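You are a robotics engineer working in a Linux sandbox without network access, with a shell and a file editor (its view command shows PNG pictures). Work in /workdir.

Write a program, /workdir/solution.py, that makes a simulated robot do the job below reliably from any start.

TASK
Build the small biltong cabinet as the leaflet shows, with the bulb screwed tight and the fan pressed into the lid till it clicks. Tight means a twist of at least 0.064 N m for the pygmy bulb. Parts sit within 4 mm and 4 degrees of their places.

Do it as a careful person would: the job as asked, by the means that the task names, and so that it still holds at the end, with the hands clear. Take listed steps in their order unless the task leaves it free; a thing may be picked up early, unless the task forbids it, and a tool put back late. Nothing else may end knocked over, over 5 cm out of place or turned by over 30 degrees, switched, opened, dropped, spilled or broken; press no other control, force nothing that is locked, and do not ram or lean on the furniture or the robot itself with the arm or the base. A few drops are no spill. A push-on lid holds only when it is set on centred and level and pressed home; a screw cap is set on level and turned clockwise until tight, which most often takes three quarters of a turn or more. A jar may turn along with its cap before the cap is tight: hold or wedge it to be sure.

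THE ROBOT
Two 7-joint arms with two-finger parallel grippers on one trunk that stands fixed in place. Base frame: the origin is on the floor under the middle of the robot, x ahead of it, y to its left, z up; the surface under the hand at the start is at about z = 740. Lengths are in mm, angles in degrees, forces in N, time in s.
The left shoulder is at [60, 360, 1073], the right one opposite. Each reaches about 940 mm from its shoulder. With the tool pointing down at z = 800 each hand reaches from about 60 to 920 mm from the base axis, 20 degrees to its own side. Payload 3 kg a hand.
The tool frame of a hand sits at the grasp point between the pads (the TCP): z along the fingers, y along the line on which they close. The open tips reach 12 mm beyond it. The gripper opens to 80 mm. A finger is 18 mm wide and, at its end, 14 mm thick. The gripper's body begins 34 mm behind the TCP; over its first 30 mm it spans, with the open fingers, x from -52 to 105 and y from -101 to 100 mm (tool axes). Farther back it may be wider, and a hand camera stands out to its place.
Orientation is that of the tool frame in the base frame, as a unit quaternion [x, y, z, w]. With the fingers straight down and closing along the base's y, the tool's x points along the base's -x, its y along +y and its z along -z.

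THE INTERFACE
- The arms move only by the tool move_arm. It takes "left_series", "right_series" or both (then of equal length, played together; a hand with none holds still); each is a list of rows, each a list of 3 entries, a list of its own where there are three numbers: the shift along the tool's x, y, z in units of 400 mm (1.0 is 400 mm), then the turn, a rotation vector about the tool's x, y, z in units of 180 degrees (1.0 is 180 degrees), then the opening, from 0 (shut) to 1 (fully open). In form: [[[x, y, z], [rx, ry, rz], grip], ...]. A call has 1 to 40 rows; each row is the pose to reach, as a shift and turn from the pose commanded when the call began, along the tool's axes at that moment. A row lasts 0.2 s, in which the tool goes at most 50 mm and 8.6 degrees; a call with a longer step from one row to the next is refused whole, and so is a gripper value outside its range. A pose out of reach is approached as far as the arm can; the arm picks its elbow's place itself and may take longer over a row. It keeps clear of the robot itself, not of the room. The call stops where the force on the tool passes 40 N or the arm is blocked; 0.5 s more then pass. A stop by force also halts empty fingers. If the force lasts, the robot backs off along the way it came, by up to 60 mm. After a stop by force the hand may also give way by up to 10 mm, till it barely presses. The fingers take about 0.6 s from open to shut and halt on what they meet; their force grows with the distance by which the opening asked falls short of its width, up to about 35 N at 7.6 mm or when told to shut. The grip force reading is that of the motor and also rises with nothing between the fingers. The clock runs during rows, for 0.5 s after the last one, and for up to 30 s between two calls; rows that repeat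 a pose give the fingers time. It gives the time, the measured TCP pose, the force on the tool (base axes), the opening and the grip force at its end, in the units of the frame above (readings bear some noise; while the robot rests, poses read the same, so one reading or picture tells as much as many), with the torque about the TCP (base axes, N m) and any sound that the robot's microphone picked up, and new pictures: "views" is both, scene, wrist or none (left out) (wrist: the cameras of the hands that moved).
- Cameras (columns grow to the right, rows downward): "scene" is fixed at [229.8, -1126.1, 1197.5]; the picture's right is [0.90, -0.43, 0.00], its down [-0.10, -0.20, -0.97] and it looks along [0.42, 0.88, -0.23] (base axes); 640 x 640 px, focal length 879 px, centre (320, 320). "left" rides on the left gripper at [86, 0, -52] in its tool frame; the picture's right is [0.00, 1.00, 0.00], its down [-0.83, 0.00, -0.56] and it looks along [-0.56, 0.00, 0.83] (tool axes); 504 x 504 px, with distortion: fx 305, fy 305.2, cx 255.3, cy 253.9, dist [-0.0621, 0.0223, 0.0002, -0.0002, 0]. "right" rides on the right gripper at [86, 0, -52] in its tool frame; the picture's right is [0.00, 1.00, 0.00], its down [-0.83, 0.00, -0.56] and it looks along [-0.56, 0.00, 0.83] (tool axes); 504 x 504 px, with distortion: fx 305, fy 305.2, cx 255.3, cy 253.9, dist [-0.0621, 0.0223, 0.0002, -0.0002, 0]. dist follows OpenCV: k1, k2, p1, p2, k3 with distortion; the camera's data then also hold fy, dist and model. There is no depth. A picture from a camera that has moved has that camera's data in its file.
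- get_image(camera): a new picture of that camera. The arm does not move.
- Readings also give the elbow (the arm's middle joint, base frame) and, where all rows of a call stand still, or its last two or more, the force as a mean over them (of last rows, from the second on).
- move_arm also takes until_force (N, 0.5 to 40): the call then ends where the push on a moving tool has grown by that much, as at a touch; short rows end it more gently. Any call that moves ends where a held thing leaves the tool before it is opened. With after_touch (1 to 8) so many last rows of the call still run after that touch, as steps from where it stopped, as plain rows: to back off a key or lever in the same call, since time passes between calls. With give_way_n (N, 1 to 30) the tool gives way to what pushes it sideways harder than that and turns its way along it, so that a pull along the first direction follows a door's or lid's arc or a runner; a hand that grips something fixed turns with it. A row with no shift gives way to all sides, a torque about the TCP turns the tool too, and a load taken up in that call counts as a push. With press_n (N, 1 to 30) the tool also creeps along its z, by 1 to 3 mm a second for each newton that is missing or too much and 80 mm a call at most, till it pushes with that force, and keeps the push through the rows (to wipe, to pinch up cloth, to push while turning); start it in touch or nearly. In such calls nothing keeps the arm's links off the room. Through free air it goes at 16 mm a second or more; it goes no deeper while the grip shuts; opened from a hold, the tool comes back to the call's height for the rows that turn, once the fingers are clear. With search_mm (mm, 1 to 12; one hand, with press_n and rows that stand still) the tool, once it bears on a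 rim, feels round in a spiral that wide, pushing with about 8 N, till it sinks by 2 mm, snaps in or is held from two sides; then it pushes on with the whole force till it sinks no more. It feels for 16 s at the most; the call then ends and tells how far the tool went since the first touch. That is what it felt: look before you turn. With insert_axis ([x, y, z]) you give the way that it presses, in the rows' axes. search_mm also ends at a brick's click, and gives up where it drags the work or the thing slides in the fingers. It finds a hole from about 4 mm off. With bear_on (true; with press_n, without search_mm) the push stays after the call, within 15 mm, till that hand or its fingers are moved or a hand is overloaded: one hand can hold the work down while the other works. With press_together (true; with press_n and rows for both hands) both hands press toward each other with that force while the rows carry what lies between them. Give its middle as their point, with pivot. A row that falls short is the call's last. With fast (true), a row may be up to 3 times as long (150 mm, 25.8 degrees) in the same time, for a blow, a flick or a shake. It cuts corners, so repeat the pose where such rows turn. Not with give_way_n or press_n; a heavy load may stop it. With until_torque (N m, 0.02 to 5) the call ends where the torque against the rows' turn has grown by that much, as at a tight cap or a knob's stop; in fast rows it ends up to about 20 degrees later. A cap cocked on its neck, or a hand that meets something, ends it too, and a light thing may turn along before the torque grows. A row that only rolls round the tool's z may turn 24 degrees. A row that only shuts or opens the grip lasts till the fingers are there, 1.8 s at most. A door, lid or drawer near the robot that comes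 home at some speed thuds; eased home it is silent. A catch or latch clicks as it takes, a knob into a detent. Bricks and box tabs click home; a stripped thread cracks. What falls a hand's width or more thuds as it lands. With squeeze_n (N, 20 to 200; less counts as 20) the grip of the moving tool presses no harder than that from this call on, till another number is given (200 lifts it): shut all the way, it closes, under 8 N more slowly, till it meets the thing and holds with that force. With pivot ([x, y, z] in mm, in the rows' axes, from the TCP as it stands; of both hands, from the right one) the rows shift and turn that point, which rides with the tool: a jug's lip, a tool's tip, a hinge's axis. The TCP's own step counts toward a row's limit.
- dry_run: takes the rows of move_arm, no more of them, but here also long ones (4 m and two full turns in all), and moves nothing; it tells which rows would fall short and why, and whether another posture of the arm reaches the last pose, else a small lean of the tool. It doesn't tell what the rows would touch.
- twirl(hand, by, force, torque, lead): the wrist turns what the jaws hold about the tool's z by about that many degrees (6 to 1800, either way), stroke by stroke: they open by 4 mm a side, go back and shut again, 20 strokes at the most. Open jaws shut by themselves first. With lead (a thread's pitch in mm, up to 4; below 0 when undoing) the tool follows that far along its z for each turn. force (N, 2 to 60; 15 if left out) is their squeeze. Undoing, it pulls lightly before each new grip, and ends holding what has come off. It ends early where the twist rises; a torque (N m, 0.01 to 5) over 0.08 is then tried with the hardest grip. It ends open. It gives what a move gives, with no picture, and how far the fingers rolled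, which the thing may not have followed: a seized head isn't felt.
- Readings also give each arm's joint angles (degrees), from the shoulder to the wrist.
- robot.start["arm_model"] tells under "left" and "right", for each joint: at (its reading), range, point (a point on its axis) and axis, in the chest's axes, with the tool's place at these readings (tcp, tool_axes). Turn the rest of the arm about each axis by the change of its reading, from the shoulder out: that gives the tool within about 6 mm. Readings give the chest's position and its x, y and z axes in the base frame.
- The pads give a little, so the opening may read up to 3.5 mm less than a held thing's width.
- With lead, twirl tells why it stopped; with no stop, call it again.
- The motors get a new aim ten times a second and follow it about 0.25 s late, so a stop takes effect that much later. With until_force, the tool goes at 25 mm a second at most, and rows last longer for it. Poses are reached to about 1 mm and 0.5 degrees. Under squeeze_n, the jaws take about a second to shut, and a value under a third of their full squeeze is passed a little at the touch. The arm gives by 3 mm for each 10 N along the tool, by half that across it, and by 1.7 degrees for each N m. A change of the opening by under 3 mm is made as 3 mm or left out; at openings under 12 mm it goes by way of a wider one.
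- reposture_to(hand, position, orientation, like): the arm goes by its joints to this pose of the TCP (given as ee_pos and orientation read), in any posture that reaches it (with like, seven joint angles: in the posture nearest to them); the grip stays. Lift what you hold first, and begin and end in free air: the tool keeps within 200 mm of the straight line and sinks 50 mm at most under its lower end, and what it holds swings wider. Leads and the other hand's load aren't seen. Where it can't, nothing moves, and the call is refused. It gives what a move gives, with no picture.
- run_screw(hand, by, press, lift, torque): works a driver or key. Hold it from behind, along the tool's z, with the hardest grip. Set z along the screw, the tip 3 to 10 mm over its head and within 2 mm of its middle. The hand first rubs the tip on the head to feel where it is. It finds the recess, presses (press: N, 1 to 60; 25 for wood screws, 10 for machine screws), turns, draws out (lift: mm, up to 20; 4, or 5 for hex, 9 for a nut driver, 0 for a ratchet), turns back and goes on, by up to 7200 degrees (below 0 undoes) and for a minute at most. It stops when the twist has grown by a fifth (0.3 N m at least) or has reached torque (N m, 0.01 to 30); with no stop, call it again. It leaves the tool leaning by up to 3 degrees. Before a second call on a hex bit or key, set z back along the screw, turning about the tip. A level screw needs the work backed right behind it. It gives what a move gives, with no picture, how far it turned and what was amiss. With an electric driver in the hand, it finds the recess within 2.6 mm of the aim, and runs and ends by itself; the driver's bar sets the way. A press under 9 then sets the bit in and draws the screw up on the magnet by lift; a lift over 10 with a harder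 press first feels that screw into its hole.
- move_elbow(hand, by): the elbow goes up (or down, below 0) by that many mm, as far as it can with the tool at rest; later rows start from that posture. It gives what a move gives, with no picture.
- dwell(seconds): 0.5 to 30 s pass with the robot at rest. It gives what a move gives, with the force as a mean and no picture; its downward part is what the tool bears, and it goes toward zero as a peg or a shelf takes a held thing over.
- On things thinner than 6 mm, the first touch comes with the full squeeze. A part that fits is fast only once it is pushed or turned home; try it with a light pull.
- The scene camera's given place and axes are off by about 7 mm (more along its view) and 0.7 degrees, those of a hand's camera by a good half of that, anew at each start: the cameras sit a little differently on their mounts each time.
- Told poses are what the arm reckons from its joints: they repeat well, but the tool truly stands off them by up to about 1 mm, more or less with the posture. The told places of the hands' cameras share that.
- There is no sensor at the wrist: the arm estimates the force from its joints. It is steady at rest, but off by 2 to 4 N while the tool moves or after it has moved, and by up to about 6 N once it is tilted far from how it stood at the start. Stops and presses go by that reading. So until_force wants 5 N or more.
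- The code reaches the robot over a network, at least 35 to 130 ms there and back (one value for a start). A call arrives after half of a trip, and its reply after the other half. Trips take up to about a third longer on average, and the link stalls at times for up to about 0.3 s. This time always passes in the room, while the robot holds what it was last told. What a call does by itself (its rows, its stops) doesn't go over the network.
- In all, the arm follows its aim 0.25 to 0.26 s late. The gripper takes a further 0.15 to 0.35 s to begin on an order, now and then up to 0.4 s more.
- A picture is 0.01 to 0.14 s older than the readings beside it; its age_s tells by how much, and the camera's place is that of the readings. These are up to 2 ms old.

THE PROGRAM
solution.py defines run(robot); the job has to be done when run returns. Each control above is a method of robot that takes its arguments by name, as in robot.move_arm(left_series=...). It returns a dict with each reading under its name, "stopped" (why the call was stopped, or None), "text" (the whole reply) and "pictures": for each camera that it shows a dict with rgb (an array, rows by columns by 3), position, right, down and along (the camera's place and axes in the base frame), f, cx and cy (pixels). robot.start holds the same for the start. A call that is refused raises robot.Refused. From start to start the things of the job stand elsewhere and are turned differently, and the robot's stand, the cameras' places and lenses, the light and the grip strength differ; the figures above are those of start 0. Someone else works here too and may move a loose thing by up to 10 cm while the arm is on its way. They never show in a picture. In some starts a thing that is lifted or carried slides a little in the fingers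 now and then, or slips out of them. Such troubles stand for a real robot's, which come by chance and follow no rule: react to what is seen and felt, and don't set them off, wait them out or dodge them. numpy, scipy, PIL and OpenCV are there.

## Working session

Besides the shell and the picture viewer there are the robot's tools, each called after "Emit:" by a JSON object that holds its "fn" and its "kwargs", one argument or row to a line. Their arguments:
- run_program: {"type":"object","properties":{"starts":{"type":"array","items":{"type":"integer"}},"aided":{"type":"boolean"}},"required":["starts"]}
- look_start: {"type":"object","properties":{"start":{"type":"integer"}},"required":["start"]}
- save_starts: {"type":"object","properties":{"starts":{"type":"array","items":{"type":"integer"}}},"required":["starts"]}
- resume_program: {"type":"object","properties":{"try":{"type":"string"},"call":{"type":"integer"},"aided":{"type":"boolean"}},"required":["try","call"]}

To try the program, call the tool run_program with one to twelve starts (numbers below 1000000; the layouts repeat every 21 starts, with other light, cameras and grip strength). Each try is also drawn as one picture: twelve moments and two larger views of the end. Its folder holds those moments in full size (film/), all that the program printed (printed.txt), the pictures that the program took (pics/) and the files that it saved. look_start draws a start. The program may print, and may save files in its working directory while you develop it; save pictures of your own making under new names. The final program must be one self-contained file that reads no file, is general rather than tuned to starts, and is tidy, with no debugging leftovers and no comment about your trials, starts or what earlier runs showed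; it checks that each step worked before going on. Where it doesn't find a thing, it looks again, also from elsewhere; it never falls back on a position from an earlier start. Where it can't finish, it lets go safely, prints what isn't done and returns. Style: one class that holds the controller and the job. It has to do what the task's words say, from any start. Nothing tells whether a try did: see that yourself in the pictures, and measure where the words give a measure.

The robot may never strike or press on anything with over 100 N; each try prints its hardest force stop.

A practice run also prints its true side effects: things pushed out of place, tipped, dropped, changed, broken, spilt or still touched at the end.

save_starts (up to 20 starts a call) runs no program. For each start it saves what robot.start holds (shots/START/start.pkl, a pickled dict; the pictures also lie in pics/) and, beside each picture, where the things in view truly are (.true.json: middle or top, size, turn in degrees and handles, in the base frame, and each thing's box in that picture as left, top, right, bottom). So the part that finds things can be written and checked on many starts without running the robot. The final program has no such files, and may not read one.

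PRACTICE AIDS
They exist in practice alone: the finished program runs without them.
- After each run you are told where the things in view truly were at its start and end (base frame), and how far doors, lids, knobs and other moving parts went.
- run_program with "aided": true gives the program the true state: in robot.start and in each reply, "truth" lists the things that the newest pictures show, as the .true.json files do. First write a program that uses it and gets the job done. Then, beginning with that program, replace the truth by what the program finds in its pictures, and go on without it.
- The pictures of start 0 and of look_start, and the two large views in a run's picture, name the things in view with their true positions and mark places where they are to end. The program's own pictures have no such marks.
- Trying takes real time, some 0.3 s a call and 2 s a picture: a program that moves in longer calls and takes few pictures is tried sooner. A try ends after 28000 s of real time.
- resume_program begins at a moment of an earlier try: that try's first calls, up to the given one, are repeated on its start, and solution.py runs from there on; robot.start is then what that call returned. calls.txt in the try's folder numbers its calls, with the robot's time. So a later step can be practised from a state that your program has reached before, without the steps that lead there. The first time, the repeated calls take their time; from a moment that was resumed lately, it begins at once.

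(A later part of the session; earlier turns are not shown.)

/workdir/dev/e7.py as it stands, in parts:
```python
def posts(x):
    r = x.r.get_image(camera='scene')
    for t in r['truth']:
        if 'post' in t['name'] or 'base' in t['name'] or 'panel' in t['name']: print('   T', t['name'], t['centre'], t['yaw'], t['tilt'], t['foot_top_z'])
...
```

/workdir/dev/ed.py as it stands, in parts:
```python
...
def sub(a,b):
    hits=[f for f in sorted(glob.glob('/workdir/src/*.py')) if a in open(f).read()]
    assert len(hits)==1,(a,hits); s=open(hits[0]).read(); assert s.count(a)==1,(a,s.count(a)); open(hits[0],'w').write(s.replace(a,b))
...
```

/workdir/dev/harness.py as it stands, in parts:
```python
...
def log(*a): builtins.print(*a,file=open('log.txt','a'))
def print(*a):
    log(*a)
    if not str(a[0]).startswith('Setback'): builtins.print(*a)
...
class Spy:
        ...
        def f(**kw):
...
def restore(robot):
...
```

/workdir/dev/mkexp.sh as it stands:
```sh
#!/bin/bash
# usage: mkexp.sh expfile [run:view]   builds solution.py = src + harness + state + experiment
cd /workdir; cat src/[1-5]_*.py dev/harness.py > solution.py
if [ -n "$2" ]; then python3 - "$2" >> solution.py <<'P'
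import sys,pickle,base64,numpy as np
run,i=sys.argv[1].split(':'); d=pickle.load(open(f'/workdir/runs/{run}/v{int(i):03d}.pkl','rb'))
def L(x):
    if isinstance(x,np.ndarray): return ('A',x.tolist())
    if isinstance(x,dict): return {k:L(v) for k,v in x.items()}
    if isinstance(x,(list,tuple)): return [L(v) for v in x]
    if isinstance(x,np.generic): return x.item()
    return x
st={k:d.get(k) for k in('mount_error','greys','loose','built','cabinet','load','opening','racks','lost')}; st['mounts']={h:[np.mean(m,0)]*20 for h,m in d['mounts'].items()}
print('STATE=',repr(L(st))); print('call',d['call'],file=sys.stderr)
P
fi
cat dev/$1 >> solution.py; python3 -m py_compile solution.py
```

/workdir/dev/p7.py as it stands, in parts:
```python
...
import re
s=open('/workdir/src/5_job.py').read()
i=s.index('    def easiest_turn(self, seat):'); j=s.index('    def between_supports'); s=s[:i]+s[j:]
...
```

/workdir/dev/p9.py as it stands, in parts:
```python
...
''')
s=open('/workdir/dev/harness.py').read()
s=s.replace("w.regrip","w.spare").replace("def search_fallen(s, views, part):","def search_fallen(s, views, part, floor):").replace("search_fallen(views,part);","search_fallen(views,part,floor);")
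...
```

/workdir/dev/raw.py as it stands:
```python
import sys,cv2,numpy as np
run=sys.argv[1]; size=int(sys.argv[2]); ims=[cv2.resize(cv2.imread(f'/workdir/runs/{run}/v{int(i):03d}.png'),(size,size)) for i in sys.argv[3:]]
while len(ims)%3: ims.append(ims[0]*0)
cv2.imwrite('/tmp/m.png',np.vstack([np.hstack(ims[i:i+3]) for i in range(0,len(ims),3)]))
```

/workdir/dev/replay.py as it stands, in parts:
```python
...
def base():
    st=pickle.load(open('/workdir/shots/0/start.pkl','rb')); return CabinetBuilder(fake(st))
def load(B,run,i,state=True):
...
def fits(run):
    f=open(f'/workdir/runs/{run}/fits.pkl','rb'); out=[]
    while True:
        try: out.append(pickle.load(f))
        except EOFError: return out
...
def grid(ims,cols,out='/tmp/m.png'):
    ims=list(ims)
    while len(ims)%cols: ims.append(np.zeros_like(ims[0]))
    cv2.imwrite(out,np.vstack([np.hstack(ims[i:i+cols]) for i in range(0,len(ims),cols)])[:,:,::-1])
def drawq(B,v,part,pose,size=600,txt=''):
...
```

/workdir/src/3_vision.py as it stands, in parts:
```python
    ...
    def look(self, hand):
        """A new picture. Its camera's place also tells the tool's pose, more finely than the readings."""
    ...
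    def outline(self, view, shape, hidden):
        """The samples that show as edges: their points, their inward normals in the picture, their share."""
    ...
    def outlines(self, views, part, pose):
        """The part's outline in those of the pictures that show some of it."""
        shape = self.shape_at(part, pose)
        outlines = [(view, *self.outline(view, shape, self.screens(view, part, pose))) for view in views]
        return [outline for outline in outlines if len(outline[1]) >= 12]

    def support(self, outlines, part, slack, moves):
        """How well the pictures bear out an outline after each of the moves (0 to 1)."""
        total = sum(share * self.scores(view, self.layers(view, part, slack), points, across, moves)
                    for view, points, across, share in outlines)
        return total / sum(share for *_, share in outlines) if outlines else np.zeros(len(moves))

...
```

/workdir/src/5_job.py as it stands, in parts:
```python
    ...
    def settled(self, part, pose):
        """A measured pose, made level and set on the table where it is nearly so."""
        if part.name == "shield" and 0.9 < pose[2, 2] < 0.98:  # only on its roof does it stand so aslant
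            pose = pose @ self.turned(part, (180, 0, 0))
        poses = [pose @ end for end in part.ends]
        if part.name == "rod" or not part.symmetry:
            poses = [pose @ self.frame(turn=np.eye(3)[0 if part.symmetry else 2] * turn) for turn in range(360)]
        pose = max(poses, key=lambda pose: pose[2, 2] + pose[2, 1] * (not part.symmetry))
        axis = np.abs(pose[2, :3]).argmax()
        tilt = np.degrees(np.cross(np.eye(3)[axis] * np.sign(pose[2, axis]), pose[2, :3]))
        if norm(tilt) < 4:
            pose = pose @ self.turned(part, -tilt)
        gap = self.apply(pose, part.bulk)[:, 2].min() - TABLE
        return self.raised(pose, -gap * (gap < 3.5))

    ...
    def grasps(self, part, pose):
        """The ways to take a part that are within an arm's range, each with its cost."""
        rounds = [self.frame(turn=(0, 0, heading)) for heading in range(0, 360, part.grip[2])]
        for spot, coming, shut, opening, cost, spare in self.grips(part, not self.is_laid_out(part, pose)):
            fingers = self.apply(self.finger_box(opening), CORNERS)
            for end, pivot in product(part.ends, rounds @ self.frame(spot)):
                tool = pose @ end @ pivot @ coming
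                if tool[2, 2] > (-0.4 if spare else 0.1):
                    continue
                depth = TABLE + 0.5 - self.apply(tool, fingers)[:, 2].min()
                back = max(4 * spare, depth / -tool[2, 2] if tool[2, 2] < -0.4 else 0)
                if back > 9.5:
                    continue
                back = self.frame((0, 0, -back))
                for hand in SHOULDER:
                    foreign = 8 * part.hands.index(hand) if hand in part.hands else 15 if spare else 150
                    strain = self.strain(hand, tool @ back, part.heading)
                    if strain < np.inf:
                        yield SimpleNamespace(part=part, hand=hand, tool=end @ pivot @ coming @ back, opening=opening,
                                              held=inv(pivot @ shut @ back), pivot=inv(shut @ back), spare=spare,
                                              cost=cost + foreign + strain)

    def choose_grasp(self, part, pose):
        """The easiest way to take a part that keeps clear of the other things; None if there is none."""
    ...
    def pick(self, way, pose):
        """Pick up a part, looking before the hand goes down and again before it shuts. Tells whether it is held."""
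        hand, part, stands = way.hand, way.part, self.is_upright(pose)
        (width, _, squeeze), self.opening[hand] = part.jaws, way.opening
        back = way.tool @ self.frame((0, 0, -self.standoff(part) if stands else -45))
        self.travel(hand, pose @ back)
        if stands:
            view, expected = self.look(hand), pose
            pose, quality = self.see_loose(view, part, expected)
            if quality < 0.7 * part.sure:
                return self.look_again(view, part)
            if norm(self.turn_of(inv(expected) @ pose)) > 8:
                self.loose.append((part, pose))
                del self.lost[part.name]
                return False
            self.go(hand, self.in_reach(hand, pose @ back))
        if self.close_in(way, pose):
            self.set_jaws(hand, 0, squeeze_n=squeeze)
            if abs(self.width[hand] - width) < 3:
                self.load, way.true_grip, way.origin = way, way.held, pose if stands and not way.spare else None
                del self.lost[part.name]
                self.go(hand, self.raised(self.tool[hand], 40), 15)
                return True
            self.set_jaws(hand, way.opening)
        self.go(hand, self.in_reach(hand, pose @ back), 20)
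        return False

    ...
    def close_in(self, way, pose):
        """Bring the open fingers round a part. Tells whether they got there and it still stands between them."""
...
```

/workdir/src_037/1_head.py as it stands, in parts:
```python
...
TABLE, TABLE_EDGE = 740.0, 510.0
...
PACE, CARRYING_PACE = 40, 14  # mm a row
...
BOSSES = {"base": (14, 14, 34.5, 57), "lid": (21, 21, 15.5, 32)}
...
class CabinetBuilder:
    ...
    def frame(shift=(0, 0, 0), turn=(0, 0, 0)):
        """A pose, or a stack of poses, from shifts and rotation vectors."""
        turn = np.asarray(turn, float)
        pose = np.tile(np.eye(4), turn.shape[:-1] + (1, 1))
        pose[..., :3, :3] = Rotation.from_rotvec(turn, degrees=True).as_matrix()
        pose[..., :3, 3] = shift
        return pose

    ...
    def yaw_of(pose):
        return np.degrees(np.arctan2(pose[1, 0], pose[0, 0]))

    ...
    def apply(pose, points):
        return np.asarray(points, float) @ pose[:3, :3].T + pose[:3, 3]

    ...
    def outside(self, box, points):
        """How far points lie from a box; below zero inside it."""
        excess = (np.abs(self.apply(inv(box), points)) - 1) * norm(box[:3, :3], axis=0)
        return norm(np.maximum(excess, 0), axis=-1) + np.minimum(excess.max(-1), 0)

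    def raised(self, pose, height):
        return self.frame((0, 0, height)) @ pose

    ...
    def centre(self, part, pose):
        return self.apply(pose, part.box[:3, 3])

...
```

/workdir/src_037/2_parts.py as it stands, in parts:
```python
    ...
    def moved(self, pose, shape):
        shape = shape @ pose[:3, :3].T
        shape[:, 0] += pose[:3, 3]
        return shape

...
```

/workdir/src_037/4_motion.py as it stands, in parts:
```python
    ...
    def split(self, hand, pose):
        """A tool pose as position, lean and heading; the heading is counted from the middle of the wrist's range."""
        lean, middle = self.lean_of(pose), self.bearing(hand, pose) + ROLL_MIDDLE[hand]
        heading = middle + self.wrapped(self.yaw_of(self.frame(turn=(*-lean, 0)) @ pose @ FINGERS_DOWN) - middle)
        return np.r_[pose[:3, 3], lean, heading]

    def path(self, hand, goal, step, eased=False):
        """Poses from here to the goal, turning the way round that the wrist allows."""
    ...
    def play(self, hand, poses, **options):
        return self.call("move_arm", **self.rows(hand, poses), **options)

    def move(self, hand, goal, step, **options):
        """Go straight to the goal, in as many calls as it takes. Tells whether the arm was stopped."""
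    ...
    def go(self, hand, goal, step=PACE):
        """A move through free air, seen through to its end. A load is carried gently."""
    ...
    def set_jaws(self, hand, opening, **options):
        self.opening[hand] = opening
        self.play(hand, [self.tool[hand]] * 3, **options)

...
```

```bash
cd /workdir; grep -n -B14 -A22 "STOP.*42 N" runs/043_start91/log.txt | cut -c1-220
```

```text
81-   [199] t=466 jaws 44 -> 44.1 [661.   75.9 951.9]
82-   v41 examine post q0.86 at [660.2  76.  748.8] d [ 0.1  0.  -0.2] [ 0.  -0.2 -0.2] 
83-== [202] t=468 real=640 install post J [-9 27 41] [-40 -37  32]
84-   grasp post left [802.  352.9 918.5   0.    0.   -1. ] cost 13 over -56 dry 1
85-   v42 see_loose post q0.69 at [803.2 353.7 746. ] d [1.2 0.8 0. ] [0.  0.  0.9] 
86-   [208] t=480 jaws 0 -> 19.9 [803.1 353.8 918.8]
87-   v43 see_load post q 0.51 0.34 0.46 0.54 d [ 0.2 -0.1 -0.5] [ 0.  -0.3 -0.2] 
88-   v43 see_cabinet base q0.73 at [599.9 161.  740. ] d [0.2 0.3 1. ] [ 0.  -0.  -0.1] 
89-   lined up in 2 [0.19, -0.09, 32.81] [-0.22, -0.22, -0.03]
90-   sink to 11.0 F7: 22.9 True [0.5 0. ] [-0.1, -0.2, 0.1]
91-   v44 see_load post q 0.52 0.34 0.48 0.54 d [-0.1  0.  -1.2] [ 0.1 -0.2 -0. ] 
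92-   v44 see_cabinet base q0.73 at [600.  160.9 739.5] d [ 0.1 -0.1  0.5] [-0. -0. -0.] 
93-   [220] SHORT move_arm [543.2, 245.7, 968.9] [-30.1, -0.8, 43.4, 135.7, 0.7, 44.8, 13.3] 
94-   [221] SHORT move_arm [540.4, 245.7, 961.9] [-30.0, 0.0, 43.3, 136.2, 0.2, 44.3, 13.6] 
95:   [222] t=502 STOP stopped in row 3 (left hand): the force on the tool passed its limit at 42 N (the readings are from after the stop); the [541.4, 245.3, 960.2] 19.9 
96-Setback: the hand met something on its way.
97-   lower_to post ([803,354,843]|0) tool [803. 354. 919.  -0.   1.   0.]
98-   v45 see_load post q 0.52 0.38 0.5 0.54 d [ 0.3  0.  -0.9] [-0.   0.4 -0. ] 
99-   sink to -10.0 F7: 13.8 True [-0.9 -0.1] [0.3, 0.4, 1.6]
100-   sink to -10.0 F12: 13.8 True [-0.9  0.5] [1.0, 0.2, 0.9]
101-   [231] t=518 jaws 44 -> 43.8 [802.4 353.4 932.9]
102-   v48 search_fallen post 18s 0.38([802,353,839]|0) 0.38([802,353,843]|0) 0.38([802,353,839]|0) 0.37([802,353,839]|0) truth set()
103-   v51 confirm ([802,353,839]|0) q 0.66 0.66 0.64 0.66 0.42 True ([802,354,837]|0) 
104-   grasp post left [801.3 352.8 909.   10.1  -0.4 -89.2] cost 47 over -57 dry 1 REGRIP [ -0.   -0.7 168.9] [10. -0.]
105-   v52 see_loose post q0.80 at [802.9 353.1 740.1] d [ 0.1 -0.8  0. ] [ 0.1  0.  -0.4] 
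106-   [266] t=591 jaws 0 -> 19.9 [800.9 351.4 908.8]
107-   lower_to post ([785,270,837]|0) tool [786. 270. 909.   2.  10. -10.]
108-   v53 see_load post q 0.68 0.67 0.45 0.44 d [-0.1 -0.1  0.7] [ 0.1 -0.5  0. ] 
109-   sink to -10.0 F7: -5.5 True [ 0.8 -1.9] [0.6, 0.1, 0.6]
110-   [277] t=610 jaws 44 -> 44.1 [785.5 270.5 902.7]
111-   grasp post left [785.  270.  912.5   0.   -0.  -10. ] cost 0 over -68 dry 1
112-   v54 see_loose post q0.77 at [785.9 270.5 740. ] d [0.9 0.5 0. ] [-0.  -0.  -0.1] 
113-   [287] t=627 jaws 0 -> 19.9 [786.1 270.5 912.6]
114-   v55 see_load post q 0.72 0.62 0.5 0.48 d [-0.3 -0.  -0.9] [-0.1  0.2  0. ] 
115-   v55 see_cabinet base q0.77 at [599.9 161.1 739.8] d [-0.1  0.2  0.8] [ 0. -0.  0.] 
116-   lined up in 3 [-0.31, 0.22, 33.44] [0.07, 0.12, -0.28]
117-   sink to 11.0 F7: 10.8 False [-0.4  0.1] [-0.3, 0.9, 0.1]
```

```bash
cd /workdir; cat > dev/x7.py <<'E'
def run(robot):
    try:
        B=restore(robot); part=B.parts['end panel']; h='left'
        rack=min((P for r,P in B.racks if r is part.rack),key=lambda P:abs(P[0,3]-690))
        print('rack',rack[:3,3],B.yaw_of(rack))
        pose=rack.copy(); pose[1,3]=547
        way=B.choose_grasp(part,pose); B.opening[h]=28
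        B.go(h,B.raised(pose@way.tool,50)); print(B.close_in(way,pose))
        B.set_jaws(h,0,squeeze_n=200); r=B.robot.last; print('shut',r['left_ee_pos'],r['left_ft_force'],r['left_ft_torque'],r['left_gripper_width'])
        for k in range(6):
            s=B.move(h,B.raised(B.tool[h],6),2,until_force=20); r=B.robot.last; print(s,r['left_ee_pos'],r['left_ft_force'],r['left_ft_torque'],r['left_gripper_width'])
        B.look(h)
    except Exception: print(traceback.format_exc()[-500:])
E
dev/mkexp.sh x7.py 043_start89:62
```

```text
call 319
```

Emit:
{"fn": "resume_program", "kwargs": {
  "try": "043_start89",
  "call": 319,
  "aided": true
}}

```text
start 89: the program ran to its end; ended at 741 s after 13 calls; force stops 0; side effects: bb side0 is still touched; picture: runs/044_start89/film.png
truly, at the start (base frame, mm): cabinet base middle [821.0, 187.0, 768.0], turned -102.0 degrees; grooved post middle [738.0, 417.0, 843.0], turned -90.0 degrees; grooved post middle [738.0, 353.0, 843.0], turned -90.0 degrees; grooved post middle [802.0, 417.0, 843.0], turned -90.0 degrees; grooved post middle [802.0, 353.0, 843.0], turned -90.0 degrees; clear wide panel middle [810.0, 555.0, 832.0], turned -90.0 degrees; notched end panel middle [690.0, 555.0, 832.0], turned -90.0 degrees; clear wide panel middle [870.0, 555.0, 832.0], turned -90.0 degrees; notched end panel middle [750.0, 555.0, 832.0], turned -90.0 degrees; hanging rod middle [660.0, -150.0, 764.0], turned -90.0 degrees; hanging rod middle [694.0, -150.0, 764.0], turned -90.0 degrees; hanging rod middle [730.0, -150.0, 764.0], turned -90.0 degrees; slotted drip shield middle [844.0, 19.0, 778.0], turned -84.0 degrees; cabinet lid middle [863.0, -152.0, 756.0], turned -77.0 degrees; pygmy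 bulb middle [670.0, 15.0, 771.0], turned -90.0 degrees; blue fan middle [747.0, 11.0, 756.0], turned -83.0 degrees
truly, at the end (base frame, mm): cabinet base middle [603.0, 159.0, 768.0], turned -90.0 degrees; grooved post middle [663.0, 75.0, 847.0], turned -90.0 degrees; grooved post middle [543.0, 75.0, 847.0], turned -90.0 degrees; grooved post middle [663.0, 245.0, 847.0], turned -90.0 degrees; grooved post middle [543.0, 245.0, 847.0], turned -90.0 degrees; clear wide panel middle [810.0, 555.0, 832.0], turned -90.0 degrees; notched end panel middle [689.0, 548.0, 867.0], turned -90.0 degrees; clear wide panel middle [870.0, 555.0, 832.0], turned -90.0 degrees; notched end panel middle [750.0, 555.0, 832.0], turned -90.0 degrees; hanging rod middle [660.0, -150.0, 764.0], turned -90.0 degrees; hanging rod middle [694.0, -150.0, 764.0], turned -90.0 degrees; hanging rod middle [730.0, -150.0, 764.0], turned -90.0 degrees; slotted drip shield middle [603.0, 160.0, 813.0], turned -94.0 degrees; cabinet lid middle [863.0, -152.0, 756.0], turned -77.0 degrees; blue fan middle [558.0, -149.0, 756.0], turned -73.0 degrees; clear lamp glass middle [650.0, 810.0, 785.0], turned -90.0 degrees
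rack [688.7 554.  748. ] 89.80418581178178
True
shut [689.1, 530.8, 894.2] [1.7, -0.6, 0.0] [0.19, 0.11, -0.06] 4.1
False [689.0, 531.1, 899.6] [2.0, -0.7, -1.6] [0.14, 0.09, -0.05] 4.1
False [689.5, 531.1, 905.4] [1.0, -1.1, -1.8] [0.09, 0.05, 0.05] 4.1
False [689.6, 531.1, 911.5] [0.9, -0.9, -1.9] [0.16, 0.08, -0.04] 4.1
False [689.6, 531.2, 917.2] [0.3, -0.5, -1.4] [0.17, 0.0, -0.13] 4.1
False [689.5, 531.2, 923.6] [0.4, -0.6, -1.4] [0.13, 0.05, -0.07] 4.1
False [689.1, 531.3, 929.4] [1.0, -0.3, -1.5] [0.15, 0.16, -0.02] 4.1
```

```bash
cd /workdir; python3 dev/raw.py 043_start91 500 43 44 55; cp /tmp/m.png /tmp/m1.png; python3 dev/raw.py 043_start93 500 80 81 82; python3 -c "
import cv2,numpy as np
cv2.imwrite('/tmp/m.png',np.vstack([cv2.imread('/tmp/m1.png'),cv2.imread('/tmp/m.png')]))"
```

```text
(no output)
```

View /tmp/m.png

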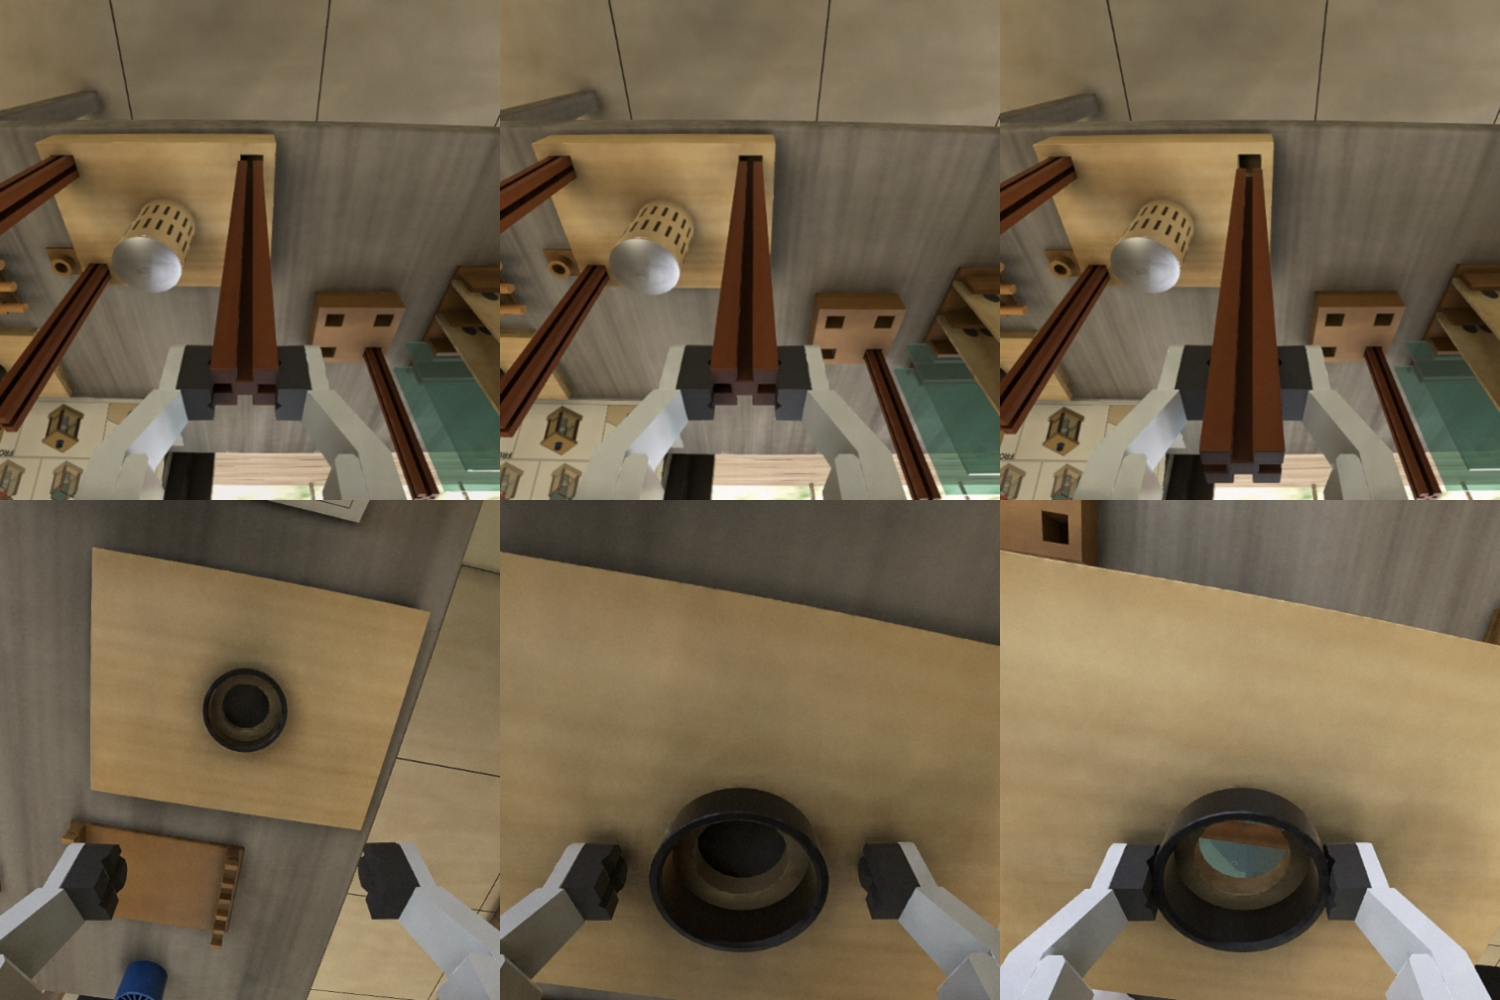

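```bash
cd /workdir; grep -h -B3 "STOP.*40 N" runs/037_start74/log.txt | cut -c1-200; cat > dev/x7.py <<'E'
def run(robot):
    try:
        B=restore(robot); h='right'; T=B.tool[h].copy(); print('at',T[:3,3])
        for k in range(16):
            rep=B.play(h,[T@B.frame((0,0,14+k))]*2); r=B.robot.last
            if k>3: print(k,r['right_ee_pos'],r['right_ft_force'],r['right_ft_torque'],r['stopped'])
            if rep['stopped'] or norm(r['right_ft_force'])>12: break
        B.play(h,[T]*2)
    except Exception: print(traceback.format_exc()[-500:])
E
dev/mkexp.sh x7.py 043_start93:80; cat dev/replay.py | head -40; cat dev/show.py | head -30
```

```text
   grasp lid right [ 873.7 -147.7  771.5    3.9  -20.6  190.6] cost 12 over -13 dry 1
   [449] REPOSTURE [69.5, 30.5, -33.8, 79.6, 17.1, 75.0, -9.6] -> [8.0, -32.7, -13.7, 152.9, -8.5, 59.4, 0.7]
   v77 see_loose lid q0.87 at [ 873.5 -146.5  740. ] d [-0.1  1.2  0. ] [ 0.   0.  -0.2] 
   [455] t=991 STOP stopped in row 6 (right hand): the force on the tool passed its limit at 40 N (the readings are from after the stop); th [873.2, -146.8, 771.7] 79.9 
from t1 import *
def base():
    st=pickle.load(open('/workdir/shots/0/start.pkl','rb')); return CabinetBuilder(fake(st))
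def load(B,run,i,state=True):
    d=pickle.load(open(f'/workdir/runs/{run}/v{i:03d}.pkl','rb')); v=NS(**d); v.tint=None; v.mask=1
    v.rgb=cv2.imread(f'/workdir/runs/{run}/v{i:03d}.png')[:,:,::-1].astype(np.float32)
    logs=np.log(cv2.GaussianBlur(v.rgb,(0,0),1.0)+4); v.chroma=logs[...,:2]-logs[...,1:]-v.grey
    B.mount_error=d['mount_error']; B.width=d['width']; B.tool[v.hand]=v.tool; v.gripper=B.own_boxes(v.hand)
    if state:
        B.loose=[(B.parts[n],P) for n,P in d['loose']]; B.built=[(B.parts[n],P) for n,P in d['built']]; B.cabinet=d['cabinet']
        B.racks=[(B.parts[n].rack,P) for n,P in d.get('racks',[])]; B.lost=dict(d.get('lost',{}))
        B.load=d['load'] and NS(**dict(d['load'],part=B.parts[d['load']['part']]))
    return v
def fits(run):
    f=open(f'/workdir/runs/{run}/fits.pkl','rb'); out=[]
    while True:
        try: out.append(pickle.load(f))
        except EOFError: return out
def draw(B,v,items,size=504,crop=False,txt=''):
    im=v.rgb.astype(np.uint8).copy(); U=[]
    for part,pose in items:
        P,a,_=B.outline(v,B.shape_at(part,pose),B.screens(v,part,pose)); U.append(B.project(v,P))
    A=np.concatenate(U) if U else np.zeros((0,2)); c=np.array([252,252.]); r=252
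    if crop and len(A): c=(A.min(0)+A.max(0))/2; r=min(252,np.ptp(A,axis=0).max()/2+20)
    k=size/(2*r); im=cv2.warpAffine(im,np.array([[k,0,size/2-k*c[0]],[0,k,size/2-k*c[1]]]),(size,size),flags=cv2.INTER_CUBIC)
    for n,u in enumerate(U):
        for p in (u-c)*k+size/2: cv2.circle(im,(int(p[0]*16),int(p[1]*16)),12,[(0,255,0),(255,0,255),(0,255,255)][n%3],-1,cv2.LINE_AA,4)
    cv2.putText(im,txt,(4,14),0,0.45,(255,255,0),1); return im
def grid(ims,cols,out='/tmp/m.png'):
    ims=list(ims)
    while len(ims)%cols: ims.append(np.zeros_like(ims[0]))
    cv2.imwrite(out,np.vstack([np.hstack(ims[i:i+cols]) for i in range(0,len(ims),cols)])[:,:,::-1])
def drawq(B,v,part,pose,size=600,txt=''):
    P,a,_=B.outline(v,B.shape_at(part,pose),B.screens(v,part,pose)); U=B.project(v,P)
    L=B.layers(v,part,1); k=np.rint(np.arctan2(a[:,1],a[:,0])*16/2/np.pi).astype(int)%16
    q=L[k,np.rint(U[:,1]).astype(int),np.rint(U[:,0]).astype(int)]
    c=(U.min(0)+U.max(0))/2 if len(U) else np.array([252,252.]); r=min(252,np.ptp(U,axis=0).max()/2+20) if len(U) else 252; z=size/(2*r)
    im=cv2.warpAffine(v.rgb.astype(np.uint8),np.array([[z,0,size/2-z*c[0]],[0,z,size/2-z*c[1]]]),(size,size),flags=cv2.INTER_CUBIC)
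    for p,s in zip((U-c)*z+size/2,q): cv2.circle(im,(int(p[0]*16),int(p[1]*16)),24,(int(255*(1-s)),int(255*s),0 if s>0.3 else 255),-1,cv2.LINE_AA,4)
    cv2.putText(im,txt+' %.2f'%q.mean(),(4,14),0,0.45,(255,255,0),1); return im
from replay import *
# usage: show.py cols size run:view[:k] ...   draws the k-th (default last) logged fit of that view
B=base(); ims=[]
for a in sys.argv[3:]:
    run,i,*k=a.split(':'); v=load(B,run,int(i)); F=[f for f in fits(run) if f[0]==int(i)]; f=F[int(k[0]) if k else -1]
    ims.append(drawq(B,v,B.parts[f[2]],f[6],int(sys.argv[2]),f'{a} {f[1]}'))
grid(ims,int(sys.argv[1]))call 477
```

Emit:
{"fn": "resume_program", "kwargs": {
  "try": "043_start93",
  "call": 478
}}

```text
start 93: the program ran to its end; ended at 1035 s after 16 calls; force stops 0; side effects: none; picture: runs/045_start93/film.png
truly, at the start (base frame, mm): cabinet base middle [734.0, 173.0, 768.0], turned -93.0 degrees; grooved post middle [738.0, 417.0, 843.0], turned -90.0 degrees; grooved post middle [738.0, 353.0, 843.0], turned -90.0 degrees; grooved post middle [802.0, 417.0, 843.0], turned -90.0 degrees; grooved post middle [802.0, 353.0, 843.0], turned -90.0 degrees; clear wide panel middle [810.0, 555.0, 832.0], turned -90.0 degrees; notched end panel middle [690.0, 555.0, 832.0], turned -90.0 degrees; clear wide panel middle [870.0, 555.0, 832.0], turned -90.0 degrees; notched end panel middle [750.0, 555.0, 832.0], turned -90.0 degrees; hanging rod middle [660.0, -150.0, 764.0], turned -90.0 degrees; hanging rod middle [694.0, -150.0, 764.0], turned -90.0 degrees; hanging rod middle [730.0, -150.0, 764.0], turned -90.0 degrees; slotted drip shield middle [885.0, -17.0, 778.0], turned -73.0 degrees; cabinet lid middle [867.0, -204.0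, 756.0], turned -89.0 degrees; pygmy bulb middle [670.0, 15.0, 771.0], turned -90.0 degrees; blue fan middle [790.0, 21.0, 756.0], turned -83.0 degrees
truly, at the end (base frame, mm): cabinet base middle [596.0, 160.0, 768.0], turned -91.0 degrees; grooved post middle [655.0, 74.0, 847.0], turned -92.0 degrees; grooved post middle [537.0, 246.0, 848.0], turned -92.0 degrees; grooved post middle [658.0, 244.0, 847.0], turned -90.0 degrees; clear wide panel middle [536.0, 162.0, 859.0], turned 89.0 degrees; notched end panel middle [595.0, 75.0, 859.0], turned 179.0 degrees; clear wide panel middle [657.0, 159.0, 859.0], turned 89.0 degrees; notched end panel middle [597.0, 245.0, 859.0], turned 179.0 degrees; hanging rod middle [627.0, 160.0, 928.0], turned -91.0 degrees; hanging rod middle [596.0, 160.0, 928.0], turned -91.0 degrees; hanging rod middle [565.0, 161.0, 928.0], turned -91.0 degrees; cabinet lid middle [867.0, -204.0, 756.0], turned -89.0 degrees; cabinet leaflet middle [1091.0, -45.0, 873.0], turned -91.0 degrees; fire extinguisher middle [1159.0, -501.0, 859.0], turned -90.0 degrees; clear lamp glass middle [650.0, 810.0, 785.0], turned -90.0 degrees
at [ 861.2 -205.3  792.6]
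4 [865.5, -204.4, 775.5] [-0.8, 0.3, 1.7] [-0.05, 0.01, -0.01] None
5 [866.9, -204.7, 774.4] [-0.6, -0.8, 0.1] [0.12, 0.01, 0.01] None
6 [866.3, -203.7, 773.5] [-1.2, -2.3, -0.2] [0.27, -0.06, 0.03] None
7 [866.1, -204.6, 771.7] [-1.8, -0.7, -0.5] [0.06, -0.07, 0.04] None
8 [866.1, -204.6, 771.9] [-1.9, -0.7, -0.4] [0.05, -0.07, 0.03] None
9 [867.0, -204.1, 771.2] [-0.8, -1.3, -0.2] [0.23, -0.02, 0.08] None
10 [867.0, -204.0, 771.2] [-0.4, -1.4, 2.4] [0.29, 0.0, 0.02] None
11 [868.5, -204.0, 771.4] [-5.5, -2.0, 8.5] [0.22, -0.03, 0.1] None
12 [868.6, -203.9, 771.4] [-8.9, -3.3, 18.8] [0.17, 0.02, 0.1] None
```

```bash
cd /workdir; cp -r src src_043; cat dev/ed.py; cat > /tmp/e.py <<'E'
import sys; sys.path.insert(0,'/workdir/dev')
from ed import *
sub('5_job.py','''        rounds = [self.frame(turn=(0, 0, heading)) for heading in range(0, 360, part.grip[2])]
''','''        rounds = [self.frame(turn=(0, 0, heading)) for heading in range(0, 360, part.grip[2])]
        floor = pose[2, 3] + part.top + 4 if part.name in BOSSES else TABLE + 0.5
''')
sub('5_job.py','depth = TABLE + 0.5 - self.apply(tool, fingers)','depth = floor - self.apply(tool, fingers)')
sub('5_job.py','''        """A measured pose, made level and set on the table where it is nearly so."""
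''','''        """A measured pose, made true in its rack, or level and set on the table, where it is nearly so."""
        for home in (home for rack, home in self.racks if rack is part.rack):
            home = home @ self.frame(self.apply(inv(home), self.centre(part, pose)) * (part.size[0] > 50, 0, 0))
            if self.outside(home @ part.box, self.apply(pose, part.bulk)).max() < 12:
                return home
''')
sub('5_job.py','''                del self.lost[part.name]
                self.go(hand, self.raised(self.tool[hand], 40), 15)
                return True
            self.set_jaws(hand, way.opening)
''','''                if not self.move(hand, self.raised(self.tool[hand], 40), CARRYING_PACE):
                    del self.lost[part.name]
                    return True
                self.load = None
            self.set_jaws(hand, way.opening)
''')
E
python3 /tmp/e.py; grep -n "part.size\[0\] > 50" src/5_job.py; ls runs | grep -c start; ls runs | sed 's/_start.*//' | uniq -c | tail -22 | tr '\n' ' '
```

```text
import glob
def sub(a,b):
    hits=[f for f in sorted(glob.glob('/workdir/src/*.py')) if a in open(f).read()]
    assert len(hits)==1,(a,hits); s=open(hits[0]).read(); assert s.count(a)==1,(a,s.count(a)); open(hits[0],'w').write(s.replace(a,b))
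def method(name,new):
    """replace a whole method by new text ('' deletes it)"""
    import re
    for f in sorted(glob.glob('/workdir/src/*.py')):
        s=open(f).read(); m=re.search(r'(    @staticmethod\n)?    def %s\(.*?(?=\n\n    [@d#]|\n\n\n|\n*\Z)'%name,s,re.S)
        if m:
            open(f,'w').write(s[:m.start()]+new.strip('\n')+s[m.end():] if new else s[:m.start()]+s[m.end()+2:]); return
    raise KeyError(name)
136
      8 024       8 025      12 026       1 027       1 028      12 029       1 030      10 031       8 032       8 033      10 034       1 035       1 036      10 037       1 038       1 039       1 040       1 041       1 042      10 043       1 044       1 045 Traceback (most recent call last):
  File "/tmp/e.py", line 3, in <module>
    sub('5_job.py','''        rounds = [self.frame(turn=(0, 0, heading)) for heading in range(0, 360, part.grip[2])]
    ~~~^^^^^^^^^^^^^^^^^^^^^^^^^^^^^^^^^^^^^^^^^^^^^^^^^^^^^^^^^^^^^^^^^^^^^^^^^^^^^^^^^^^^^^^^^^^^^^^^^^^^^^^^^^^^^
    ''','''        rounds = [self.frame(turn=(0, 0, heading)) for heading in range(0, 360, part.grip[2])]
    ^^^^^^^^^^^^^^^^^^^^^^^^^^^^^^^^^^^^^^^^^^^^^^^^^^^^^^^^^^^^^^^^^^^^^^^^^^^^^^^^^^^^^^^^^^^^^^^^^^^^^
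            floor = pose[2, 3] + part.top + 4 if part.name in BOSSES else TABLE + 0.5
            ^^^^^^^^^^^^^^^^^^^^^^^^^^^^^^^^^^^^^^^^^^^^^^^^^^^^^^^^^^^^^^^^^^^^^^^^^
    ''')
    ^^^^
TypeError: sub() takes 2 positional arguments but 3 were given
```

```bash
cd /workdir; sed -i "s/sub('5_job.py',/sub(/" /tmp/e.py; python3 /tmp/e.py; grep -n "part.size\[0\] > 50" src/5_job.py; cat > dev/t42.py <<'E'
from replay import *
import glob,os
B=base(); part=B.parts['post']; S=[]
for d in sorted(glob.glob('/workdir/runs/0[2-4][0-9]_start*')):
    run=os.path.basename(d)
    if not os.path.exists(d+'/fits.pkl') or int(run[:3])<24: continue
    ids=sorted({f[0] for f in fits(run) if f[1]=='see_load' and f[2]=='post'})
    for i in ids:
        try: v=load(B,run,i)
        except Exception as e: continue
        L=B.load
        if L.spare or not hasattr(L,'true_grip'): continue
        S.append((run,i))
print(len(S)); pickle.dump(S,open('/tmp/posts.pkl','wb'))
E
cd dev; python3 t42.py
```

```text
103:            home = home @ self.frame(self.apply(inv(home), self.centre(part, pose)) * (part.size[0] > 50, 0, 0))Traceback (most recent call last):
  File "/workdir/dev/t42.py", line 12, in <module>
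    if L.spare or not hasattr(L,'true_grip'): continue
       ^^^^^^^
AttributeError: 'types.SimpleNamespace' object has no attribute 'spare'. Did you mean: 'part'?
```

```bash
cd /workdir/dev; sed -i "s/if L.spare or/if getattr(L,'spare',1) or/" t42.py; python3 t42.py; cat > t43.py <<'E'
from replay import *
B=base(); part=B.parts['post']; S=pickle.load(open('/tmp/posts.pkl','rb')); R=[]
top=NS(**vars(part)); sh=part.shape; top.shape=sh[sh[:,0,2]>194.9]
for run,i in S:
    v=load(B,run,i); L=B.load; P=v.tool@L.true_grip; qs=[]
    for s in range(-3,34):
        Q=B.raised(P,-s); o=B.outlines([v],top,Q)
        qs.append(B.support(o,top,2,np.eye(4)[None])[0] if o else 0)
    qs=np.array(qs); R.append((run,i,qs,(P-v.tool@L.held)[2,3]))
pickle.dump(R,open('/tmp/postq.pkl','wb'))
b=np.array([r[2].argmax()-3 for r in R]); print(np.unique(b,return_counts=True))
np.set_printoptions(precision=2,suppress=True,linewidth=200)
print('q at best',np.percentile([r[2].max() for r in R],[0,5,50,95]))
print('best beyond 6 minus near',np.percentile([r[2][10:].max()-r[2][:7].max() for r in R],[0,5,50,90,95,98,100]))
for run,i,qs,known in R:
    if qs[8:].max()>qs[:7].max()-0.08: print(run,i,'best',qs.argmax()-3,'%.2f near %.2f known %.1f'%(qs.max(),qs[:7].max(),known))
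E
python3 t43.py
```

```text
84
(array([-2, -1,  0,  1,  2,  3,  4,  5,  6,  8, 16, 23, 30]), array([ 3,  2,  7, 34,  6,  5, 11,  8,  1,  2,  1,  2,  2]))
q at best [0.23 0.29 0.45 0.68]
best beyond 6 minus near [-0.44 -0.38 -0.1   0.35  0.37  0.58  0.69]
037_start73 42 best 5 0.46 near 0.00 known 0.0
037_start73 43 best 5 0.46 near 0.00 known 0.3
037_start73 44 best 5 0.46 near 0.01 known 0.2
037_start73 47 best 5 0.45 near 0.01 known 0.0
037_start73 50 best 5 0.45 near 0.01 known 0.0
037_start73 53 best 5 0.45 near 0.00 known 0.0
037_start77 36 best 4 0.37 near 0.36 known 0.0
037_start77 42 best 3 0.32 near 0.32 known 0.0
037_start77 45 best 3 0.32 near 0.32 known 0.0
037_start79 39 best 4 0.49 near 0.42 known 0.0
037_start79 42 best 4 0.42 near 0.36 known 0.0
037_start79 45 best 4 0.47 near 0.33 known 0.0
037_start81 50 best 5 0.29 near 0.23 known 0.0
043_start84 36 best 2 0.42 near 0.42 known 0.0
043_start84 39 best 3 0.41 near 0.41 known 0.0
043_start84 42 best 8 0.38 near 0.32 known 0.0
043_start84 45 best 8 0.38 near 0.35 known 0.0
043_start85 42 best 4 0.41 near 0.34 known 0.0
043_start85 43 best 4 0.40 near 0.35 known 0.9
043_start86 37 best 2 0.40 near 0.40 known 0.0
043_start86 40 best 3 0.38 near 0.38 known 0.0
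043_start86 43 best 2 0.35 near 0.35 known 0.0
043_start86 46 best 2 0.38 near 0.38 known 0.0
043_start87 47 best -1 0.41 near 0.41 known 0.0
043_start87 50 best 4 0.38 near 0.35 known 0.0
043_start87 53 best 3 0.42 near 0.42 known 0.0
043_start88 37 best 6 0.26 near 0.26 known 0.0
043_start88 40 best 5 0.23 near 0.19 known 0.0
043_start88 46 best 1 0.29 near 0.29 known 0.0
043_start89 39 best 4 0.39 near 0.36 known 0.0
043_start89 53 best 0 0.28 near 0.28 known -5.4
043_start91 39 best 30 0.73 near 0.05 known 0.0
043_start91 40 best 30 0.56 near 0.01 known 30.7
043_start91 43 best 23 0.61 near 0.02 known 0.0
043_start91 44 best 23 0.61 near 0.03 known -1.1
043_start91 45 best 16 0.29 near 0.02 known 0.1
043_start91 58 best 1 0.35 near 0.35 known 0.0
043_start93 40 best 4 0.38 near 0.33 known 0.0
043_start93 46 best 4 0.33 near 0.32 known 0.0
```

```bash
cd /workdir/dev; cat > t44.py <<'E'
from replay import *
B=base(); part=B.parts['post']; ims=[]
top=NS(**vars(part)); sh=part.shape; top.shape=sh[sh[:,0,2]>194.9]
for run,i,s in [('037_start73',42,0),('043_start84',42,0),('043_start88',40,0),('043_start91',58,0),('043_start91',43,23),('043_start91',39,30)]:
    v=load(B,run,i); P=B.raised(v.tool@B.load.true_grip,-s); ims.append(drawq(B,v,top,P,400,f'{run} {i}'))
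grid(ims,3)
E
python3 t44.py
```

```text
/workdir/dev/replay.py:40: RuntimeWarning: Mean of empty slice.
  cv2.putText(im,txt+' %.2f'%q.mean(),(4,14),0,0.45,(255,255,0),1); return im
numpy/_core/_methods.py:144: RuntimeWarning: invalid value encountered in scalar divide
  ret = ret.dtype.type(ret / rcount)
/workdir/dev/replay.py:39: RuntimeWarning: overflow encountered in scalar subtract
  for p,s in zip((U-c)*z+size/2,q): cv2.circle(im,(int(p[0]*16),int(p[1]*16)),24,(int(255*(1-s)),int(255*s),0 if s>0.3 else 255),-1,cv2.LINE_AA,4)
/workdir/dev/replay.py:39: RuntimeWarning: overflow encountered in scalar multiply
  for p,s in zip((U-c)*z+size/2,q): cv2.circle(im,(int(p[0]*16),int(p[1]*16)),24,(int(255*(1-s)),int(255*s),0 if s>0.3 else 255),-1,cv2.LINE_AA,4)
```

View /tmp/m.png

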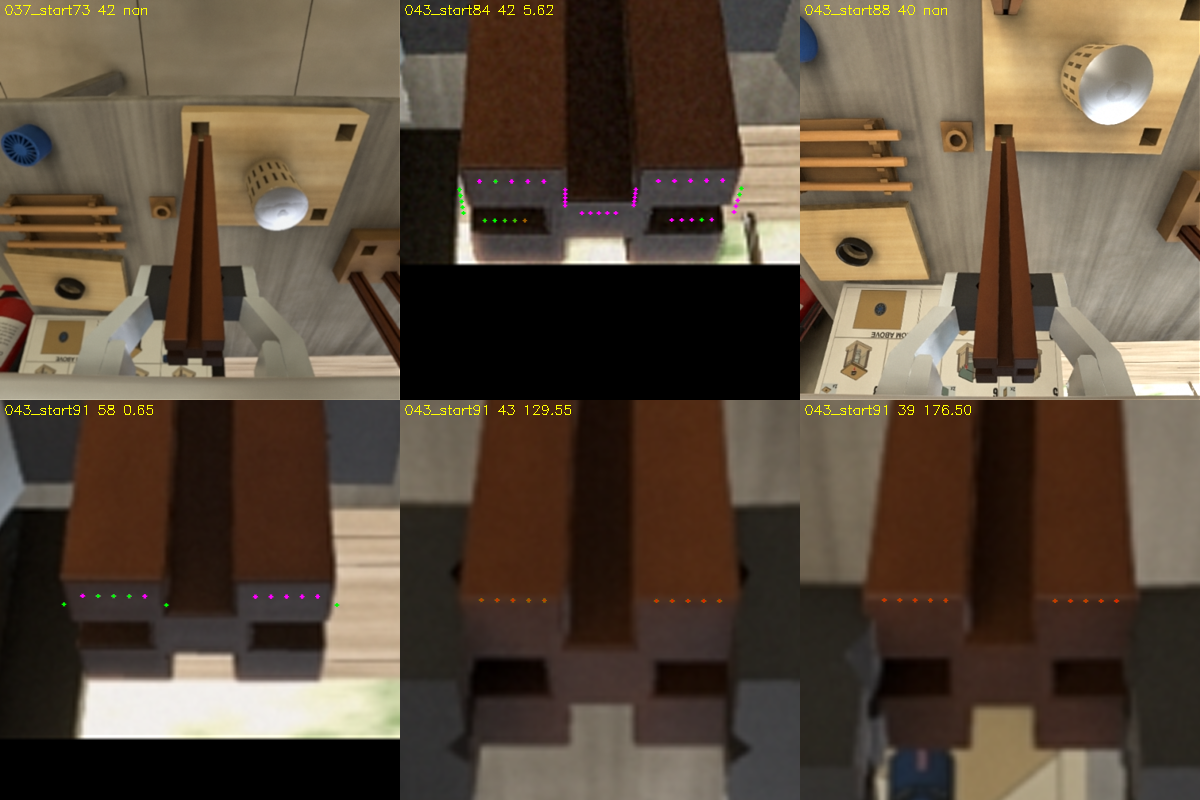

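```bash
cd /workdir; python3 - <<'E'
import glob,re,numpy as np,collections
D=collections.defaultdict(list)
for f in sorted(glob.glob('runs/0[3-4][0-9]_start*/log.txt')):
    for l in open(f):
        m=re.match(r'\s+v(\d+) see_load (\w+) q ([\d. ]+) d \[(.*?)\]',l)
        if m: D[m[2]].append((f[5:-8],m[1],[float(x) for x in m[3].split()],float(m[4].split()[2])))
for k,L in D.items():
    print(k,len(L))
    for run,v,q,dz in L:
        if len(q)>2 and max(q[2:])>q[0]-0.04 and k=='post' or (k!='post' and len(q)>1 and max(q[1:])>q[0]+0.03): print('  ',run,v,q,dz)
E
```

```text
base 59
   032_start64 16 [0.65, 0.72] -1.8
   033_start64 8 [0.67, 0.76] -1.1
   034_start65 8 [0.54, 0.6, 0.6] -1.4
   034_start69 8 [0.62, 0.76, 0.76] -1.7
   037_start79 11 [0.55, 0.72, 0.55] -2.2
   043_start90 8 [0.57, 0.63, 0.64] -1.0
   043_start93 8 [0.52, 0.31, 0.7] -2.6
bulb 60
   033_start66 27 [0.1, 0.85, 0.36] -4.5
   034_start69 27 [0.17, 0.82, 0.38, 0.3] -3.9
   043_start86 27 [0.26, 0.8, 0.63, 0.26] -4.4
   043_start88 27 [0.39, 0.82, 0.4, 0.31] -4.2
   043_start93 27 [0.2, 0.83, 0.34, 0.27] -4.4
shield 70
fan 76
   031_start47 86 [0.64, 0.7] -2.9
   031_start48 34 [0.67, 0.73] -1.2
   033_start70 24 [0.13, 0.25] -0.0
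   033_start70 25 [0.16, 0.36] -10.6
   034_start64 34 [0.67, 0.71, 0.42] -1.3
   034_start65 42 [0.68, 0.72, 0.28] -1.1
   034_start72 49 [0.68, 0.73, 0.32] -1.5
   037_start78 92 [0.69, 0.73, 0.39] -1.2
   043_start84 84 [0.66, 0.7, 0.55] -1.5
   043_start85 85 [0.64, 0.7, 0.25] -2.5
post 198
   031_start45 39 [0.62, 0.62, 0.59] -1.4
   033_start63 87 [0.0, 0.0, 0.0] -0.0
   033_start63 95 [0.66, 0.6, 0.63] -0.7
   033_start67 57 [0.0, 0.0, 0.0] -0.0
   033_start67 59 [0.5, 0.43, 0.64] -24.6
   033_start67 62 [0.52, 0.59, 0.58] -2.5
   033_start67 74 [0.59, 0.59, 0.59] -1.4
   033_start67 84 [0.57, 0.58, 0.6] -1.5
   033_start67 87 [0.29, 0.29, 0.26] -2.2
   033_start67 88 [0.31, 0.41, 0.3] -5.3
   034_start63 57 [0.61, 0.57, 0.55, 0.58] -1.8
   034_start67 62 [0.57, 0.6, 0.6, 0.59] -2.4
   034_start67 65 [0.58, 0.58, 0.59, 0.59] -1.5
   034_start67 68 [0.55, 0.56, 0.57, 0.57] -1.0
   034_start67 71 [0.53, 0.55, 0.56, 0.58] -1.8
   037_start80 58 [0.53, 0.57, 0.51, 0.21] -0.5
   043_start84 42 [0.6, 0.58, 0.58, 0.6] -2.3
   043_start84 45 [0.62, 0.61, 0.59, 0.57] -2.4
   043_start91 39 [0.49, 0.31, 0.46, 0.56] -23.3
   043_start91 43 [0.51, 0.34, 0.46, 0.54] -0.5
   043_start91 44 [0.52, 0.34, 0.48, 0.54] -1.2
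   043_start91 45 [0.52, 0.38, 0.5, 0.54] -0.9
   043_start93 46 [0.56, 0.52, 0.59, 0.48] -0.9
rod 74
   037_start77 71 [0.34, 0.33, 0.38] 0.1
   037_start79 71 [0.31, 0.34, 0.37] 0.3
   037_start81 79 [0.38, 0.36, 0.42] -0.6
   043_start84 69 [0.42, 0.43, 0.45] 0.3
   043_start85 76 [0.38, 0.39, 0.44] 0.5
   043_start86 82 [0.51, 0.51, 0.55] -0.2
   043_start87 79 [0.45, 0.44, 0.5] 0.5
   043_start92 68 [0.48, 0.52, 0.51] 0.2
   043_start92 74 [0.35, 0.32, 0.4] -0.6
lid 23
   043_start88 82 [0.38, 0.54, 0.54] -4.3
```

```bash
cd /workdir/dev; cat > t43.py <<'E'
from replay import *
B=base(); part=B.parts['post']; S=pickle.load(open('/tmp/posts.pkl','rb')); R=[]
sh=part.shape; brim=sh[sh[:,2,2]<-0.9]
for run,i in S:
    v=load(B,run,i); L=B.load; P=v.tool@L.true_grip; qs=[]
    for s in np.arange(-3,34,0.5):
        o=[(v,*B.outline(v,B.moved(B.raised(P,-s),brim),[]))]
        qs.append(B.support(o,part,2,np.eye(4)[None])[0] if len(o[0][1]) else 0)
    qs=np.array(qs); R.append((run,i,qs,(P-v.tool@L.held)[2,3]))
b=np.array([r[2].argmax()/2-3 for r in R]); print(np.unique(b,return_counts=True))
np.set_printoptions(precision=2,suppress=True,linewidth=200)
print('q at best',np.percentile([r[2].max() for r in R],[0,5,50,95]))
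print('far max',np.percentile([r[2][20:].max() for r in R],[0,5,50,90,93,100]))
for run,i,qs,known in R:
    if qs[16:].max()>qs[:14].max()-0.15: print(run,i,'best',qs.argmax()/2-3,'%.2f near %.2f far %.2f known %.1f'%(qs.max(),qs[:14].max(),qs[16:].max(),known))
E
python3 t43.py
```

```text
(array([-0.5,  0. ,  0.5,  1. ,  1.5,  2. , 15. , 23. , 27.5, 29.5, 30. , 30.5]), array([ 3,  8, 24, 27, 12,  3,  1,  2,  1,  1,  1,  1]))
q at best [0.1  0.82 0.89 0.94]
far max [0.01 0.02 0.06 0.17 0.2  0.92]
043_start89 52 best 29.5 0.11 near 0.10 far 0.11 known 0.0
043_start89 53 best 27.5 0.10 near 0.09 far 0.10 known -5.4
043_start91 39 best 30.5 0.85 near 0.06 far 0.85 known 0.0
043_start91 40 best 30.0 0.82 near 0.01 far 0.82 known 30.7
043_start91 43 best 23.0 0.83 near 0.01 far 0.83 known 0.0
043_start91 44 best 23.0 0.82 near 0.02 far 0.82 known -1.1
043_start91 45 best 15.0 0.92 near 0.02 far 0.92 known 0.1
```

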